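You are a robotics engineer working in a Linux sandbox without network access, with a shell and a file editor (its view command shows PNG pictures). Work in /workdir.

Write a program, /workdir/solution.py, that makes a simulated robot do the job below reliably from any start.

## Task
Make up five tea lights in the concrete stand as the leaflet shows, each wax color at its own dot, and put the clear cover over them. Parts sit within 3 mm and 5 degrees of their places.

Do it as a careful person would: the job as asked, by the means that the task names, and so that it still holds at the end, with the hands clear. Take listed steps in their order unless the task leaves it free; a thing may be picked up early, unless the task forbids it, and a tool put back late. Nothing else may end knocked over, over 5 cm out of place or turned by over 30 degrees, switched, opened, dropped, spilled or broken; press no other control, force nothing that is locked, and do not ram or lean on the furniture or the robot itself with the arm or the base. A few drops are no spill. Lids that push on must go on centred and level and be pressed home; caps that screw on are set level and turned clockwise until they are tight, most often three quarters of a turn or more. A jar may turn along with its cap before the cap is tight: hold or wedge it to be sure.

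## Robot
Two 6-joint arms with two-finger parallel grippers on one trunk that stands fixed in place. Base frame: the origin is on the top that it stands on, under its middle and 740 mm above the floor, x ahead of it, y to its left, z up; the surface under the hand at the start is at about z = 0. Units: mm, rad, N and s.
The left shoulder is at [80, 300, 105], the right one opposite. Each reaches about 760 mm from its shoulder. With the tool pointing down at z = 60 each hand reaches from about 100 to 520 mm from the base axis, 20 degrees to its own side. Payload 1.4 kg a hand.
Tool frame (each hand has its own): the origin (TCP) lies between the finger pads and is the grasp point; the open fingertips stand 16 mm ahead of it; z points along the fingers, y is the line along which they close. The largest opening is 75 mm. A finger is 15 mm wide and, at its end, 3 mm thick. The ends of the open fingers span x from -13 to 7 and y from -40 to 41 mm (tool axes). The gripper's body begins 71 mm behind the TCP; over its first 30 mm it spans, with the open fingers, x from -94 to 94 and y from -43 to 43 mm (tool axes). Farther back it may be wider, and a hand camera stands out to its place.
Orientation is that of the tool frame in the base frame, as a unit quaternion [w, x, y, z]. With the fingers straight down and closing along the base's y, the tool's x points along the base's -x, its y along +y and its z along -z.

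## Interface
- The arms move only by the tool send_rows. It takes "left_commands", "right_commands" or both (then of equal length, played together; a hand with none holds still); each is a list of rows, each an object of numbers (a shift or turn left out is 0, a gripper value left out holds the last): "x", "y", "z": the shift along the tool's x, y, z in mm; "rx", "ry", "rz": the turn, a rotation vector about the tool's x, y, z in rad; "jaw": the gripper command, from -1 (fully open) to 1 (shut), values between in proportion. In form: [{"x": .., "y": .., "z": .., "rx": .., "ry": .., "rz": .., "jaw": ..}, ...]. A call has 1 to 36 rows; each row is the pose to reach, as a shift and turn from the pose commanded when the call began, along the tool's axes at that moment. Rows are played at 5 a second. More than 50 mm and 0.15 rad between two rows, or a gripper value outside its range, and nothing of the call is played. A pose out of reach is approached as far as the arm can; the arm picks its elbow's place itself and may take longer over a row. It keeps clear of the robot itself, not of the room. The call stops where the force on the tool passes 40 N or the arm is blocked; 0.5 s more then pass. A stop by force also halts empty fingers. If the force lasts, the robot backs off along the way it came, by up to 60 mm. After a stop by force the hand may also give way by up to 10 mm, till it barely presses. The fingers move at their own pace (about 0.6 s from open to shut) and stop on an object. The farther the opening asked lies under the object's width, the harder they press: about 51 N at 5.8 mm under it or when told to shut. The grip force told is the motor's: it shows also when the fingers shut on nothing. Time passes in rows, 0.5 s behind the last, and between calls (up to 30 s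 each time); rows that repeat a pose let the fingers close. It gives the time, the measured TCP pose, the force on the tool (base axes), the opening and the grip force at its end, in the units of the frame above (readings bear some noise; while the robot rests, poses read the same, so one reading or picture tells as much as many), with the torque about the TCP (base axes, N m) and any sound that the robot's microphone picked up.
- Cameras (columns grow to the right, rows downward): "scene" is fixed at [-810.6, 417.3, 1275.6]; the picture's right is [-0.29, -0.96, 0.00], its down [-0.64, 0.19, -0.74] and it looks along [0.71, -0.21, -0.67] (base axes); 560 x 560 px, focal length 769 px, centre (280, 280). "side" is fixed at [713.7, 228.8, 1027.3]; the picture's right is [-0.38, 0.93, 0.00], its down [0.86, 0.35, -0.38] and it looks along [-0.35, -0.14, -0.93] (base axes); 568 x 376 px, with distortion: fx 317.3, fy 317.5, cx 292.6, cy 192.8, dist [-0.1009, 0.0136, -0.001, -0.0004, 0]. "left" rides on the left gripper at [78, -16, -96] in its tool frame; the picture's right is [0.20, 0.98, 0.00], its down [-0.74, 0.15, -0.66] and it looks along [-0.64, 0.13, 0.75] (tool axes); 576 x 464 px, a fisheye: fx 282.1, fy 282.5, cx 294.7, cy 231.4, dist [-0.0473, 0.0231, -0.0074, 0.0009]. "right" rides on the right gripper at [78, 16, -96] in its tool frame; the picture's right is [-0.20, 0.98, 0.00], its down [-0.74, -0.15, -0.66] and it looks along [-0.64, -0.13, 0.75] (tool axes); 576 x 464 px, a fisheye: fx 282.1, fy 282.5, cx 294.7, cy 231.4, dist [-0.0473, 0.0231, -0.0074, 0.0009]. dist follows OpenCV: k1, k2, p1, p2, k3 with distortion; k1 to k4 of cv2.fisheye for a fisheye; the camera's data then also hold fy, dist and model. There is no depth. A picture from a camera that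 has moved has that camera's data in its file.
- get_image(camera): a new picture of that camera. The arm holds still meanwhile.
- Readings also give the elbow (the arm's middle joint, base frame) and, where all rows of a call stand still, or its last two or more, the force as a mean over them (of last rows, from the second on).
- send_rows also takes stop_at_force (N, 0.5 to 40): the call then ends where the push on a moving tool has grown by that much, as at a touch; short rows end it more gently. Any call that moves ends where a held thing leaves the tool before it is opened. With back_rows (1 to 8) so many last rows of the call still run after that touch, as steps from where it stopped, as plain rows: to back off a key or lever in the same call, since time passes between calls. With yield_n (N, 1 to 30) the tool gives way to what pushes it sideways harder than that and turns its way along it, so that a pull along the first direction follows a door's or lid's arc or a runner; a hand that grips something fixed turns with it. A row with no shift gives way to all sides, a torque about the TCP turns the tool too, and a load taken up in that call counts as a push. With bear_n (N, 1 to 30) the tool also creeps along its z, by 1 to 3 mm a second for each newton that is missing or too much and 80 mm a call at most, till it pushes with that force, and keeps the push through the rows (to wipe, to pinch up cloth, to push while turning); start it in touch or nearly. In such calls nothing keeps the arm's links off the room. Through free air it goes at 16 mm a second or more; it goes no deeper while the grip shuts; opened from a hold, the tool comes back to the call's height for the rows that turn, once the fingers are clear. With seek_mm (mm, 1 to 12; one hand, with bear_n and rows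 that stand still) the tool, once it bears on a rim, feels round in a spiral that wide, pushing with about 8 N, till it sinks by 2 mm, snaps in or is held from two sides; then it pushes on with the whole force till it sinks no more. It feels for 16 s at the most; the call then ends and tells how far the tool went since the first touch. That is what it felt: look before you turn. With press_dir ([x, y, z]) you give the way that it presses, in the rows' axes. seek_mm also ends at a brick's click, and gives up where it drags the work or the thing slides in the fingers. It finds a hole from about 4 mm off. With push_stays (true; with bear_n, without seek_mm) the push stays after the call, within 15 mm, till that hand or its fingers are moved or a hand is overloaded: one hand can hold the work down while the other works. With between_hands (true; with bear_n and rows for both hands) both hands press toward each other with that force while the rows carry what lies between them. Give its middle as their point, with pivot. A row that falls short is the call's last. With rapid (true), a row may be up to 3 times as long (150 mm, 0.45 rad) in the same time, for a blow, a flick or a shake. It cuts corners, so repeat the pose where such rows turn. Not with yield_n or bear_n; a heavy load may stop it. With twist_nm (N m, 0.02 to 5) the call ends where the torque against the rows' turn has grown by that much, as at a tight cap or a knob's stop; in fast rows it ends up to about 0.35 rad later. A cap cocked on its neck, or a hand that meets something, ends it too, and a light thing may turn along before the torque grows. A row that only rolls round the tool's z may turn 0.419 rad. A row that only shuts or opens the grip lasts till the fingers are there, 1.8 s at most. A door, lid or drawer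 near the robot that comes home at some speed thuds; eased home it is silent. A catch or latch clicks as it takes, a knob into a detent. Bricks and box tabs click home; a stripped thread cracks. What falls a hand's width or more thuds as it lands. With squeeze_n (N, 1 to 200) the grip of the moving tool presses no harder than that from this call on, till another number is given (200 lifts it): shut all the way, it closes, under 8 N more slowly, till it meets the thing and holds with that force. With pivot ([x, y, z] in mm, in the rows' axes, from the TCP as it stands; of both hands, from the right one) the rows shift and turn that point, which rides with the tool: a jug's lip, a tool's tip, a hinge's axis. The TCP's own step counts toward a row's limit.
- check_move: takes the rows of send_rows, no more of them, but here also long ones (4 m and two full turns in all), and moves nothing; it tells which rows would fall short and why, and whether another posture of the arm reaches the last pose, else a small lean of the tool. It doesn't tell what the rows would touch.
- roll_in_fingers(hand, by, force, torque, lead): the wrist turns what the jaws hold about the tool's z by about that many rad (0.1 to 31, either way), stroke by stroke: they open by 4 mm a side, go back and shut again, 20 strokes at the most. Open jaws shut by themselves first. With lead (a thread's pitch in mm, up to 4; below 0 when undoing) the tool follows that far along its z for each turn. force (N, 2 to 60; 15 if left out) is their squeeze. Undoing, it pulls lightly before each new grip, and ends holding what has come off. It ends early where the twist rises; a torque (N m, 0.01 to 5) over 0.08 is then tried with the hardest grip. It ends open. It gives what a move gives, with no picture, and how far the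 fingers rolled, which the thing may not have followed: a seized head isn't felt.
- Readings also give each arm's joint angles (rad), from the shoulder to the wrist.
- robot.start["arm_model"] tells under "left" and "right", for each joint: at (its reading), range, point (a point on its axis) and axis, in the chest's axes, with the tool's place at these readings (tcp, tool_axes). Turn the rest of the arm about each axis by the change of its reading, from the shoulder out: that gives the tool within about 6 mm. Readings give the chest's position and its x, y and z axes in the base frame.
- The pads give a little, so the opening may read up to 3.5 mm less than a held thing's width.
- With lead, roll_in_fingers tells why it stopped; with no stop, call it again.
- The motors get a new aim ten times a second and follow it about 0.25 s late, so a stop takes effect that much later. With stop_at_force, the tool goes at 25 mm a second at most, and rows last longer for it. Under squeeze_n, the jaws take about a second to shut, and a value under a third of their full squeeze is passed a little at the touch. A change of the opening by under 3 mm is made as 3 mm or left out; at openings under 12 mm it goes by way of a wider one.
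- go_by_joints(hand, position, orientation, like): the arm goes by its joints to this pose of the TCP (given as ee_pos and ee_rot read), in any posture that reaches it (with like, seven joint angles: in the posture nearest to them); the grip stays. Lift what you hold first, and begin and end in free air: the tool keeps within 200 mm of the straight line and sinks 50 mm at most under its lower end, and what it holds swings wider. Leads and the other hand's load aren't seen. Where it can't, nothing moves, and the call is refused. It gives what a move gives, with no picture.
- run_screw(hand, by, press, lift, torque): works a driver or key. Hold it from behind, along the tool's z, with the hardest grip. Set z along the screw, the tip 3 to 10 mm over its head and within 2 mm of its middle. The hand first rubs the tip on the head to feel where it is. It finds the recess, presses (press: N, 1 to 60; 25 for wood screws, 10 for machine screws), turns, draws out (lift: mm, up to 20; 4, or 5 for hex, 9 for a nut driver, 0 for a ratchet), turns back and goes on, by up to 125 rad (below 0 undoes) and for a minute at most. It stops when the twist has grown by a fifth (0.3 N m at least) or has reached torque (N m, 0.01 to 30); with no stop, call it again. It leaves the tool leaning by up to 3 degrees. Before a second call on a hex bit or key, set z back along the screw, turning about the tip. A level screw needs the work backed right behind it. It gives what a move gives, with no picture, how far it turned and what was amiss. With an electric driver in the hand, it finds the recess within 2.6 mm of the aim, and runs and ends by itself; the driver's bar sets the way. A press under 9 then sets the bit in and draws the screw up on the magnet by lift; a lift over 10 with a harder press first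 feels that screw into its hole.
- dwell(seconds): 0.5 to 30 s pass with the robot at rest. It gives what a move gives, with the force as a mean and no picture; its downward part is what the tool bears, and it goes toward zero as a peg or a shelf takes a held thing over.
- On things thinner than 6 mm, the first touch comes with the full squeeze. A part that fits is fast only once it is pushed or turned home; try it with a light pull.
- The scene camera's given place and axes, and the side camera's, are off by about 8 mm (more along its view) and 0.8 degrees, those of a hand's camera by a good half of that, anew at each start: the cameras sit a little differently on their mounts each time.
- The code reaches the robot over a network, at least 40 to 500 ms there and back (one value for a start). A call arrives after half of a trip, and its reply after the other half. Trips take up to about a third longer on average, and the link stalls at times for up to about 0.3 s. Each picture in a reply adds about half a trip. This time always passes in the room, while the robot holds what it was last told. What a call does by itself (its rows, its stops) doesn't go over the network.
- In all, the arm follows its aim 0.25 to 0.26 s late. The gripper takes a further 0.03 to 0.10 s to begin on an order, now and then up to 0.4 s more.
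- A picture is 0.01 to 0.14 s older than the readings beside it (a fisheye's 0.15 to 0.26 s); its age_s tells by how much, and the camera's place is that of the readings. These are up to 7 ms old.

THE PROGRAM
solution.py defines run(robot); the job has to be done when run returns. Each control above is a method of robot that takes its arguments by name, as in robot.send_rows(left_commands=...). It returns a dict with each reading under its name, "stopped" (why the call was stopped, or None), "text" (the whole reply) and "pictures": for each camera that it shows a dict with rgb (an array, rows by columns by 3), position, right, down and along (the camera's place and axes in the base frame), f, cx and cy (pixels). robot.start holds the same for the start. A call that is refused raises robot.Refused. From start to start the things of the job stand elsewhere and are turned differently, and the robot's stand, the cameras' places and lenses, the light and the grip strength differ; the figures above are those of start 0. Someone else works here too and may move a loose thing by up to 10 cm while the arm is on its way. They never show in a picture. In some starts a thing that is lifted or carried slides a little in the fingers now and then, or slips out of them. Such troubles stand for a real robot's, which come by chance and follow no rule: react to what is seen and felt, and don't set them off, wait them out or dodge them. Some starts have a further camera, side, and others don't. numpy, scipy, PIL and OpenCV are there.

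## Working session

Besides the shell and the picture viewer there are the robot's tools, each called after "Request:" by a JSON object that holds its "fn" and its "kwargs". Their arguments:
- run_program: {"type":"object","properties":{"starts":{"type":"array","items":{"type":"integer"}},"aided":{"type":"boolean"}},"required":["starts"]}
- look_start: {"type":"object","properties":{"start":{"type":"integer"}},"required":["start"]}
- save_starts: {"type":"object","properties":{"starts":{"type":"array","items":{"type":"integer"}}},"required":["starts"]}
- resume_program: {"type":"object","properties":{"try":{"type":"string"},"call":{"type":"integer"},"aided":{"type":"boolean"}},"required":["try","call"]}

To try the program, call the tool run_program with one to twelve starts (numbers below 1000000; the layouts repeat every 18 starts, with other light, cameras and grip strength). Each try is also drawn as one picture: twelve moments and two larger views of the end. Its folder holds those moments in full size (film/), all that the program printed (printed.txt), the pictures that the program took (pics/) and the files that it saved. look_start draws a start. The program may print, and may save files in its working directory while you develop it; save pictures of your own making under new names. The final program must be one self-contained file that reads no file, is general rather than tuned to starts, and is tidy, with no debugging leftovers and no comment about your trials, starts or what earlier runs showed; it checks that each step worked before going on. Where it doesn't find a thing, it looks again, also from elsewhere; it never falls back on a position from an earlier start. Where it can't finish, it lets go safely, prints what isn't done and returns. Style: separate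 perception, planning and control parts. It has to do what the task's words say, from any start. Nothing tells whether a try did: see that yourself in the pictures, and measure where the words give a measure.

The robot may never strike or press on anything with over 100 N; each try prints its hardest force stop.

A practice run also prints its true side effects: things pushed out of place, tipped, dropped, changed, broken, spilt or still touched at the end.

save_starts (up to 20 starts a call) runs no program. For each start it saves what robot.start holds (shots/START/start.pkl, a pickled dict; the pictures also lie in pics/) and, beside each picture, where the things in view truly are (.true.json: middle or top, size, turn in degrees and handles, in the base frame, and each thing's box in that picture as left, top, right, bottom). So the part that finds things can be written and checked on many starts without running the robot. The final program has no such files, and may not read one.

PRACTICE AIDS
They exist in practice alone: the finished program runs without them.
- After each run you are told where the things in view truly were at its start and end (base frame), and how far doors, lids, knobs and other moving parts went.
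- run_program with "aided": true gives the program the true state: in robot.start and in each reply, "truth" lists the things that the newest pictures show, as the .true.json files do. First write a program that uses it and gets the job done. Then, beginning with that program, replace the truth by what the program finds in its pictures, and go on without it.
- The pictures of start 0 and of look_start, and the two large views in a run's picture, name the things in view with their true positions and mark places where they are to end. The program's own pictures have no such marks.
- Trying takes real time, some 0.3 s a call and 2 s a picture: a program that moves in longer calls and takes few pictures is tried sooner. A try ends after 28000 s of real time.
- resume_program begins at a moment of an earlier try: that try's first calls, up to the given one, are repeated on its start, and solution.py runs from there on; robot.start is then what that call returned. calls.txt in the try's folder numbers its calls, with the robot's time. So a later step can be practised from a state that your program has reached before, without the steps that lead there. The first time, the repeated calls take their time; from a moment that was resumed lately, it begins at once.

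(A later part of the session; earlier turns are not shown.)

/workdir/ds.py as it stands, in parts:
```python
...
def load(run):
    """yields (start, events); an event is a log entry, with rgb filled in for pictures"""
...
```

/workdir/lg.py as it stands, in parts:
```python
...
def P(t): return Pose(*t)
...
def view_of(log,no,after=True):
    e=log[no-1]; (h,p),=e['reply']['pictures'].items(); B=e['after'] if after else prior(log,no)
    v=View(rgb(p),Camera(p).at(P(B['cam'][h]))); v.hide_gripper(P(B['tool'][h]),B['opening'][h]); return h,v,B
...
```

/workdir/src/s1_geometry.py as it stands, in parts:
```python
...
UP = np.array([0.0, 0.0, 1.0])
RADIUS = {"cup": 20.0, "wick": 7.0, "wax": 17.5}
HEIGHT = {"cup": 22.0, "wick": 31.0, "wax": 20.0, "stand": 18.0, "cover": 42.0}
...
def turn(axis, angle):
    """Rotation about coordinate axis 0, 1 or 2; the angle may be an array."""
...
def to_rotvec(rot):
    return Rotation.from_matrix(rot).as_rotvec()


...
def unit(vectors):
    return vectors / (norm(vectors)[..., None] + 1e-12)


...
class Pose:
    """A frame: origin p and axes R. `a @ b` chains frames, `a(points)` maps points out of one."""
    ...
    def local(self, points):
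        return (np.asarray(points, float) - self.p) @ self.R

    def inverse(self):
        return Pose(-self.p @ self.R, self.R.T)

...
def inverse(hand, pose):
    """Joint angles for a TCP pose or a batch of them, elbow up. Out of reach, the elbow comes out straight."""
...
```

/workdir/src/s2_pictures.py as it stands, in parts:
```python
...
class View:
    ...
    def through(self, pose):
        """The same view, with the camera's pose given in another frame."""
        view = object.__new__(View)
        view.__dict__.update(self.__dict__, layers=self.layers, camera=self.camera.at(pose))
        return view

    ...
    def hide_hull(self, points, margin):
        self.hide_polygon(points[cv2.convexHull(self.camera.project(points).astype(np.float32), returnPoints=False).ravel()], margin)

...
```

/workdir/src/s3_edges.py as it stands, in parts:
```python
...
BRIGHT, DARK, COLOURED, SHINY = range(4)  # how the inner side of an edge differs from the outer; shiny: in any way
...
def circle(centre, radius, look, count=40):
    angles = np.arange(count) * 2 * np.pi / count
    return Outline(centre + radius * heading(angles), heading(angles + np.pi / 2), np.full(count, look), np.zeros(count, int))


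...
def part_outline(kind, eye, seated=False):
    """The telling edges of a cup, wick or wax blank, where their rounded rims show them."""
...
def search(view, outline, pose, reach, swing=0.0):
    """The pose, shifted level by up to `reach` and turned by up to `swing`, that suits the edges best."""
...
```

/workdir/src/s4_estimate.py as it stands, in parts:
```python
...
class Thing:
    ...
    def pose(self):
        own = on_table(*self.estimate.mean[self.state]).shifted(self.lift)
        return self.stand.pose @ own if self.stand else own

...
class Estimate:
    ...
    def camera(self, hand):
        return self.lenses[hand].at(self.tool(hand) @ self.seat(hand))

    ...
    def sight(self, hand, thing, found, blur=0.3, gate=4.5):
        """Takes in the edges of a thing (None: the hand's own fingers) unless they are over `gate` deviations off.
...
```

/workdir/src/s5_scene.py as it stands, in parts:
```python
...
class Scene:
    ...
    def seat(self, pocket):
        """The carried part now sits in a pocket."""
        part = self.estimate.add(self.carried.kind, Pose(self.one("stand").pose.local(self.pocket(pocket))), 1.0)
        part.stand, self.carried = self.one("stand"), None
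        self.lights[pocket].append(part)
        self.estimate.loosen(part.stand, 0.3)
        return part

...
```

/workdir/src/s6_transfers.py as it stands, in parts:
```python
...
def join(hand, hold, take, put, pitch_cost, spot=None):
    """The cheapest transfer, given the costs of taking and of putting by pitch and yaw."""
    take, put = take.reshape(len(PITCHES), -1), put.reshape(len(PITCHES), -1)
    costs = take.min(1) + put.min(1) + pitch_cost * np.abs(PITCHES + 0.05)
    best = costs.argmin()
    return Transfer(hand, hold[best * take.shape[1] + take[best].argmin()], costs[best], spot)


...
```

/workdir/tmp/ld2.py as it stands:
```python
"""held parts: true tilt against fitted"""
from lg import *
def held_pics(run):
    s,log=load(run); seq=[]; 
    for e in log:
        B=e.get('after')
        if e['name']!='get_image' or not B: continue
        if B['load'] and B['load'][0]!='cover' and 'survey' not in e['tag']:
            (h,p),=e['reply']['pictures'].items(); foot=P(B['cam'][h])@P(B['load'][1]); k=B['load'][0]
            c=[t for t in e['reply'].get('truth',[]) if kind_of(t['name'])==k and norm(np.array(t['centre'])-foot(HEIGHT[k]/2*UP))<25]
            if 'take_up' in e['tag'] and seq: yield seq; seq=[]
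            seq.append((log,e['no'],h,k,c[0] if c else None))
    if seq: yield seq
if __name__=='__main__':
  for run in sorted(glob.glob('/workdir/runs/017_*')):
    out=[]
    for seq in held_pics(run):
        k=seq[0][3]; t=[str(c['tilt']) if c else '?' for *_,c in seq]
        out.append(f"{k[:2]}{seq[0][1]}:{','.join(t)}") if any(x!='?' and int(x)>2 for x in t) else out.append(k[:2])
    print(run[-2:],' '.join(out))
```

```bash
cd /workdir/tmp && cat > ld5.py <<'E'
import pickle,numpy as np
np.set_printoptions(precision=1,suppress=True,linewidth=200)
R=pickle.load(open('ld4.pkl','rb'))
for k,v in R.items():
    for i in (0,1,2,-1):
        A=np.array([r[i] for _,r in v if len(r)>2 and r[:,1].max()<4])
        g=A[A[:,3]>.84]
        print(k,i,len(A),'sup',np.percentile(A[:,3],[5,25,50]).round(2),'good',len(g),'| fx',np.percentile(g[:,4],[0,5,50,95,100]),'fz',np.percentile(g[:,6],[0,5,50,95,100]),'sw',np.percentile(g[:,7],[0,5,50,95,100]))
for k,v in R.items():
    for run,r in v:
        if r[:,1].max()>=4 and r[:,1].max()<30: print(k,run,' '.join(f"#{a[0]:.0f} t{a[1]:.0f} s{a[3]:.2f} {a[[4,6,7]]}" for a in r[:5]))
E
python3 ld5.py
```

```text
cup 0 42 sup [0.7 0.8 0.8] good 20 | fx [-1.2 -0.7  0.8  1.8  1.9] fz [-1.8 -1.2 -0.6  0.4  0.4] sw [-1.5 -1.1  0.9  2.5  3. ]
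cup 1 42 sup [0.7 0.8 0.9] good 25 | fx [-1.  -0.8  0.5  2.   3.4] fz [-3.  -1.5 -0.2  0.8  1. ] sw [-1.6 -1.6  0.6  2.2  3.3]
cup 2 42 sup [0.7 0.8 0.8] good 24 | fx [-0.1 -0.   1.   2.5  3.4] fz [-2.9 -2.  -0.6  1.   1.2] sw [-1.7  0.   1.1  4.8  5.7]
cup -1 42 sup [0.7 0.8 0.9] good 30 | fx [-0.4 -0.1  1.   2.5  2.7] fz [-1.8 -1.6 -0.9 -0.1  0.2] sw [-1.2 -1.2  1.1  3.   5.7]
wick 0 36 sup [0.8 0.9 1. ] good 34 | fx [-0.6 -0.6 -0.1  1.1  1.5] fz [-1.4 -1.1  0.3  0.9  1.2] sw [-3.7 -1.2  1.5  3.3  3.9]
wick 1 36 sup [0.3 0.4 0.5] good 5 | fx [0.1 0.1 0.7 1.4 1.4] fz [-0.9 -0.9 -0.6 -0.2 -0.2] sw [0.6 0.7 1.8 4.2 4.7]
wick 2 36 sup [0.5 0.7 0.7] good 9 | fx [-0.5 -0.5  0.6  1.3  1.4] fz [-3.1 -2.4 -0.6  0.5  1.1] sw [-15.1  -9.5   0.7   1.7   1.8]
wick -1 36 sup [0.9 1.  1. ] good 35 | fx [-0.7 -0.6 -0.   1.   1.1] fz [-1.8 -1.6  0.1  1.   1.2] sw [-1.3 -0.9  1.5  3.1  3.8]
wax 0 43 sup [0.9 1.  1. ] good 42 | fx [-0.6 -0.2  0.4  0.9  1.2] fz [-1.5 -0.9  0.   0.9  1.1] sw [-2.3  0.2  1.6  2.6  3.6]
wax 1 43 sup [0.5 1.  1. ] good 35 | fx [-0.8 -0.5  0.1  0.5  0.6] fz [-0.5 -0.1  0.4  2.1  2.4] sw [-0.8  0.8  1.2  3.5  4.5]
wax 2 43 sup [0.4 0.9 1. ] good 36 | fx [-0.7 -0.4  0.3  0.6  0.7] fz [-0.3 -0.3  0.2  2.3  2.5] sw [-0.5  0.7  1.5  3.7  5.4]
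wax -1 43 sup [0.6 1.  1. ] good 36 | fx [-0.1  0.1  0.4  0.7  1.1] fz [-0.9 -0.7 -0.1  0.5  0.7] sw [-0.2  0.7  1.3  2.1  2.6]
cup 54 #168 t2 s0.88 [ 0.9 -0.9  0.4] #170 t2 s0.88 [ 1.  -1.1  0.6] #172 t2 s0.81 [ 2.1 -2.6  1. ] #174 t2 s0.81 [ 1.8 -2.2  0.9] #176 t2 s0.85 [ 0.9 -1.2  0.4]
cup 55 #132 t8 s0.96 [3.  0.1 6.7]
cup 55 #134 t9 s0.96 [ 3.5 -0.1  7.4] #136 t8 s0.85 [-2.5  6.7  4.1] #138 t8 s0.81 [-4.   6.8  1.4] #140 t8 s0.81 [-4.1  6.9  1.2] #142 t9 s0.85 [-4.5  7.3  1.1]
cup 55 #156 t5 s0.81 [-0.5  1.7  1.9] #158 t4 s0.73 [ 2.9 -1.8  3.8] #160 t4 s0.96 [ 3.  -2.1  3.7] #162 t4 s0.96 [ 2.9 -2.1  3.6] #164 t4 s0.96 [ 2.6 -1.7  3.4]
cup 55 #218 t3 s0.84 [-1.5  3.6  2.4] #220 t3 s0.88 [-0.7  3.   3.1] #222 t3 s0.80 [0.1 2.  4.7] #223 t3 s0.80 [0.2 1.9 4.7] #225 t3 s0.92 [-0.9  3.1  2.8]
cup 58 #78 t2 s0.80 [0.2 0.8 1.9] #80 t2 s0.96 [ 3.8 -3.8  2.3] #82 t2 s0.79 [ 2.7 -2.7  1.3] #84 t2 s0.71 [ 2.5 -2.5  1.2] #86 t4 s0.88 [ 4.  -3.5  3.7]
cup 60 #70 t9 s1.00 [ 4.  -0.5  7.7]
cup 60 #72 t10 s0.96 [ 3.8 -0.1  7.6] #74 t9 s0.96 [2.6 1.  6.8] #76 t9 s0.85 [2.6 1.1 6.8] #78 t12 s0.78 [1.3 2.9 8.3] #90 t2 s0.88 [-1.3  2.1  0.4]
cup 60 #92 t3 s0.85 [-1.6  3.3  1.1] #94 t2 s0.89 [-2.1  3.4  3. ] #96 t2 s0.78 [1.8 0.3 3.6] #98 t2 s0.93 [-1.8  3.6  3.6] #100 t5 s0.59 [-2.4  3.9  2.6]
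cup 60 #172 t3 s0.77 [-1.5  3.4  2. ] #174 t2 s0.72 [-1.9  2.5 -0.3] #176 t3 s0.88 [-3.   3.3 -1.2] #178 t3 s0.88 [-4.1  4.2 -2.1] #180 t3 s0.84 [-4.3  4.6 -2. ]
cup 60 #221 t4 s0.92 [-1.9  3.9  1.9] #223 t4 s0.92 [ 2.3 -1.   3.3] #225 t4 s0.88 [ 2.3 -1.   3.4] #227 t4 s0.84 [ 3.7 -2.5  4.4]
cup 62 #107 t2 s0.78 [ 0.1 -0.3 -0.4] #109 t4 s0.96 [-1.7 -0.  -6.6] #111 t6 s0.96 [-1.6 -0.1 -6.6] #113 t6 s0.93 [-1.5 -0.3 -6.5] #115 t6 s0.96 [-1.7 -0.1 -6.7]
cup 62 #134 t5 s0.70 [-0.4 -1.2 -2.6] #137 t2 s0.85 [-0.6 -2.9 -5.4]
cup 64 #59 t3 s0.88 [ 2.  -1.   2.3] #61 t3 s0.88 [ 0.7 -0.1  1. ] #63 t3 s0.73 [ 2.  -1.2  2. ] #65 t5 s0.73 [-3.3  4.3  0.5] #78 t1 s0.88 [ 1.2 -0.7  1.4]
cup 64 #103 t3 s0.88 [ 2.1 -0.8  2.8] #105 t4 s0.89 [ 2.6 -1.4  2.9] #107 t4 s0.85 [ 2.6 -1.5  2.8] #109 t5 s0.85 [ 3.2 -1.8  4.3] #111 t5 s0.85 [ 3.8 -2.3  4.7]
cup 64 #145 t3 s0.81 [ 1.5 -0.9  1.6] #147 t2 s1.00 [ 1.9 -1.2  1.8] #149 t2 s0.92 [ 1.7 -1.2  1.6] #151 t2 s0.96 [ 1.8 -1.2  1.7] #153 t4 s0.88 [ 2.3 -1.4  3.2]
cup 65 #173 t2 s0.77 [-0.9  2.5  0.9] #175 t2 s0.92 [ 2.1 -0.8  2.8] #177 t2 s0.81 [ 3.3 -2.1  4.1] #179 t2 s0.85 [ 3.3 -2.   4. ] #181 t2 s0.81 [ 3.2 -2.   3.9]
wick 56 #165 t1 s0.74 [0.8 0.  1.4] #167 t1 s0.88 [ 0.7 -0.4  0.8] #169 t1 s0.77 [ 2.7 -2.1  2.6] #171 t1 s0.74 [ 1.6 -1.1  1.5] #173 t1 s0.78 [ 1.2 -0.7  1.3]
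wick 58 #201 t1 s0.84 [ 1.3 -0.6  1.6] #203 t5 s0.96 [ 3.9 -0.2  6.2] #205 t5 s0.88 [ 4.2 -0.4  6.6] #207 t7 s0.88 [ 4.3 -0.7  7.7] #218 t0 s1.00 [ 0.3 -0.3  3.7]
wick 61 #209 t2 s1.00 [ 0.5 -1.   0.4] #211 t6 s0.76 [-1.9 -2.3  0.1] #213 t7 s1.00 [-3.2 -0.5 -6.7] #215 t7 s0.81 [-2.9 -1.3 -5.7] #217 t7 s0.95 [-3.3 -0.4 -4.6]
```

```bash
cd /workdir && mkdir -p bak/c9 && cp src/*.py bak/c9/ && cat > src/s5_sight.py <<'E'
from s5_scene import *  # dev
# ======================================================================================
# Perception, part 6: parts in the fingers
# ======================================================================================

PINCH = np.array([0.0, 0.0, 9.0])  # the point of the tool that a part turns about when it slides
# Takes the tool frame to one in which the pads lie level and x runs along the camera's line of sight.
PADS = Pose(R=turn(2, -0.93) @ turn(0, np.pi / 2))


@dataclass(eq=False)
class Load:
    """A part in the fingers. Its foot's pose is kept in the frame of the hand's camera."""
    kind: str
    seen: Pose

    def fit(self, view, seat, reach, depth):
        """Fits a round part that may have slid between the pads. The fit's pose is in the camera's frame."""
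        view = view.through(PADS @ seat)
        foot = view.camera.pose @ self.seen
        pivot = Pose(foot.local(PADS(PINCH)))
        outline = part_outline(self.kind, foot.local(view.camera.pose.p))
        outline.points = outline.points - pivot.p
        found = fit(view, outline, search(view, outline, foot @ pivot, reach, 0.2), [depth, reach, 0.4, 0.01, 0.01, 0.15])
        found.pose = view.camera.pose.inverse() @ found.pose @ pivot.inverse()
        return found

    def hide(self, view):
        """Masks the part in a view of its hand's camera."""
        if self.kind in RADIUS:
            foot = circle(0.0 * UP, RADIUS[self.kind] + 1.0, BRIGHT, 24).points
            top = foot * (0.2 if self.kind == "wick" else 1.0) + HEIGHT[self.kind] * UP
            view.hide_hull((view.camera.pose @ self.seen)(np.vstack([foot, top])), 3)
E
cd tmp && python3 - <<'E'
from lg import *
print(PADS.R@unit(np.array([-78,0,105.])))
E
cat > ld4.py <<'E'
from ld2 import *
R={}; a_=[float(x) for x in sys.argv[1:]]
for run in sorted(glob.glob('/workdir/runs/017_*')):
    for seq in held_pics(run):
        row=[]
        for log,no,h,k,c in seq:
            if c is None or 'pick_far' in log[no-1]['tag']: continue
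            _,v,B=view_of(log,no); L=Load(k,P(B['load'][1])); seat=P(B['tool'][h]).inverse()@P(B['cam'][h])
            f=L.fit(v,seat,*a_); a,b=seat@L.seen,seat@f.pose; d=b.p-a.p; top=b(HEIGHT[k]*UP)-a(HEIGHT[k]*UP); sw=np.degrees(to_rotvec(b.R@a.R.T)[1])
            row.append((no,c['tilt'],f.seen,f.support,*d,sw,*top))
        if row: R.setdefault(k,[]).append((run[-2:],np.array(row)))
pickle.dump(R,open('ld4.pkl','wb'))
E
python3 ld4.py 1.5 0.15; python3 ld5.py | cut -c1-190
```

```text
[-1. -0.  0.]
cup 0 42 sup [0.7 0.8 0.8] good 21 | fx [-0.9 -0.6  0.2  0.9  1.1] fz [-0.1 -0.   0.1  0.2  0.3] sw [-1.5 -1.4  0.3  2.3  3.2]
cup 1 42 sup [0.6 0.8 0.9] good 26 | fx [-0.8 -0.6  0.2  1.   1.3] fz [-0.1 -0.   0.1  0.2  0.3] sw [-2.  -1.5  0.4  2.1  5. ]
cup 2 42 sup [0.7 0.8 0.9] good 23 | fx [-0.8  0.   0.2  1.4  2. ] fz [-0.1 -0.   0.1  0.2  0.4] sw [-2.  -0.1  0.5  5.   5.7]
cup -1 42 sup [0.7 0.8 0.9] good 29 | fx [-0.6 -0.6  0.2  0.6  2. ] fz [-0.1 -0.   0.   0.1  0.4] sw [-1.6 -1.4  0.4  1.6  5.4]
wick 0 36 sup [0.8 0.9 1. ] good 33 | fx [-0.5 -0.2  0.   0.3  1.1] fz [-0.2 -0.2 -0.1  0.3  1. ] sw [-2.7 -1.   0.2  1.   3.5]
wick 1 36 sup [0.2 0.3 0.5] good 4 | fx [-0.2 -0.2  0.2  0.7  0.7] fz [-0.3 -0.3 -0.1  0.2  0.3] sw [0.2 0.3 0.8 1.5 1.5]
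wick 2 36 sup [0.2 0.6 0.7] good 8 | fx [-0.8 -0.6  0.1  0.5  0.6] fz [-0.5 -0.4  0.   0.2  0.2] sw [-1.1 -1.   0.4  1.2  1.3]
wick -1 36 sup [1. 1. 1.] good 35 | fx [-0.3 -0.1  0.   0.1  0.2] fz [-0.3 -0.2 -0.1  0.2  0.4] sw [-1.3 -0.7  0.4  0.9  1.4]
wax 0 43 sup [0.9 1.  1. ] good 42 | fx [-0.1 -0.   0.4  0.6  0.7] fz [-0.1 -0.1  0.   0.1  0.2] sw [-1.  -0.1  1.5  2.1  2.4]
wax 1 43 sup [0.4 0.8 1. ] good 32 | fx [-0.2  0.2  0.3  0.9  1.2] fz [-0.1 -0.   0.   0.1  0.2] sw [-0.8  0.8  1.2  3.2  3.4]
wax 2 43 sup [0.2 0.8 1. ] good 31 | fx [-0.2  0.2  0.4  0.8  1.2] fz [-0.1 -0.   0.   0.1  0.2] sw [-0.6  0.7  1.4  3.1  3.4]
wax -1 43 sup [0.5 1.  1. ] good 36 | fx [-0.1  0.2  0.4  0.6  0.6] fz [-0.1 -0.  -0.   0.   0.1] sw [-0.6  0.5  1.2  2.   2.1]
cup 54 #168 t2 s0.88 [ 0.  0. -0.] #170 t2 s0.88 [ 0.  -0.   0.2] #172 t2 s0.77 [ 0.1 -0.1  0.3] #174 t2 s0.81 [ 0.  -0.1  0.1] #176 t2 s0.81 [-0.1 -0.1 -0.1]
cup 55 #132 t8 s1.00 [2.2 0.8 6. ]
cup 55 #134 t9 s0.96 [2.5 0.9 6.5] #136 t8 s0.62 [3.6 1.4 9.5] #138 t8 s0.42 [2.6 1.  7.3] #140 t8 s0.54 [ 3.9  1.5 10.1] #142 t9 s0.58 [2.5 0.9 7.2]
cup 55 #156 t5 s0.81 [0.9 0.3 2.9] #158 t4 s0.73 [0.9 0.2 2.4] #160 t4 s0.92 [0.8 0.1 2.1] #162 t4 s0.96 [ 1.9 -1.   2.9] #164 t4 s0.96 [ 1.9 -1.   2.9]
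cup 55 #218 t3 s0.72 [1.7 0.5 4.7] #220 t3 s0.88 [1.8 0.5 4.9] #222 t3 s0.84 [1.8 0.2 5.8] #223 t3 s0.84 [1.8 0.2 5.8] #225 t3 s0.76 [1.6 0.4 4.5]
cup 58 #78 t2 s0.80 [0.8 0.2 2.3] #80 t2 s0.96 [-0.  -0.1 -0.9] #82 t2 s0.79 [ 0.2  0.1 -0.5] #84 t2 s0.71 [-0.5 -0.2 -1.7] #86 t4 s0.88 [0.6 0.1 1.1]
cup 58 #146 t4 s0.84 [-0.5 -0.2 -1.3] #159 t1 s0.96 [ 0.1 -0.   0.3]
cup 60 #70 t9 s0.96 [2.8 0.7 6.8]
cup 60 #72 t10 s0.96 [2.9 0.8 7. ] #74 t9 s0.96 [2.8 0.8 7. ] #76 t9 s0.78 [2.9 0.9 7.1] #78 t12 s0.68 [-4.1 -2.2 -6.6] #90 t2 s0.81 [0.6 0.2 1.9]
cup 60 #92 t3 s0.77 [1.3 0.4 3. ] #94 t2 s0.70 [ 1.6 -0.   5.9] #96 t2 s0.78 [1.6 0.5 3.4] #98 t2 s0.63 [1.9 0.  6.5] #100 t5 s0.67 [1.4 0.2 4.2]
cup 60 #172 t3 s0.77 [1.6 0.5 4.1] #174 t2 s0.72 [0.6 0.2 1.7] #176 t3 s0.68 [0.3 0.1 1.3] #178 t3 s0.68 [0.2 0.  1.2] #180 t3 s0.72 [0.6 0.1 1.7]
cup 60 #221 t4 s0.80 [1.6 0.6 4.2] #223 t4 s0.92 [1.  0.3 2.5] #225 t4 s0.88 [1.  0.3 2.4] #227 t4 s0.84 [0.8 0.2 2.2]
cup 62 #107 t2 s0.78 [-0.2  0.  -0.5] #109 t4 s0.96 [-2.3  0.6 -6.8] #111 t6 s0.96 [-2.3  0.6 -6.8] #113 t6 s0.93 [-2.2  0.6 -6.8] #115 t6 s0.96 [-2.3  0.6 -6.9]
cup 62 #134 t5 s0.67 [-1.3 -0.  -2.8] #137 t2 s0.74 [-1.3 -0.  -2.7]
cup 64 #59 t3 s0.88 [0.7 0.2 1.5] #61 t3 s0.88 [0.5 0.1 0.9] #63 t3 s0.73 [0.5 0.2 1. ] #65 t5 s0.65 [1.2 0.2 3.5] #78 t1 s0.92 [0.3 0.1 0.8]
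cup 64 #103 t3 s0.88 [1.  0.3 2.1] #105 t4 s0.92 [0.8 0.2 1.8] #107 t4 s0.88 [0.8 0.2 1.6] #109 t5 s0.81 [1.  0.2 2.9] #111 t5 s0.85 [1.1 0.2 3.1]
cup 64 #145 t3 s0.81 [0.4 0.1 0.8] #147 t2 s1.00 [0.4 0.1 0.9] #149 t2 s0.92 [0.3 0.1 0.6] #151 t2 s0.96 [0.4 0.1 0.7] #153 t4 s0.88 [0.7 0.1 2.1]
cup 65 #173 t2 s0.68 [1.1 0.4 2.5] #175 t2 s0.92 [ 2.  -0.7  2.7] #177 t2 s0.76 [1.  0.3 1.9] #179 t2 s0.84 [1.  0.4 1.8] #181 t2 s0.80 [1.  0.3 1.8]
wick 56 #165 t1 s0.74 [0.6 0.2 1.2] #167 t1 s0.88 [0.3 0.1 0.4] #169 t1 s0.84 [0.3 0.1 0.5] #171 t1 s0.77 [ 1.5 -1.   1.4] #173 t1 s0.80 [0.4 0.1 0.6]
wick 58 #201 t1 s0.84 [0.5 0.2 1. ] #203 t5 s0.92 [2.8 1.  5.4] #205 t5 s0.84 [2.9 1.  5.5] #207 t7 s0.92 [2.9 0.8 6.7] #218 t0 s1.00 [ 0.1 -0.2  0.7]
wick 61 #209 t2 s1.00 [ 0.  -0.   0.1] #211 t6 s0.76 [-2.9 -0.6 -2.8] #213 t7 s1.00 [-4.1  0.9 -7.3] #215 t7 s0.76 [-4.1  0.9 -7.3] #217 t7 s0.95 [-4.   0.6 -6.5]
```

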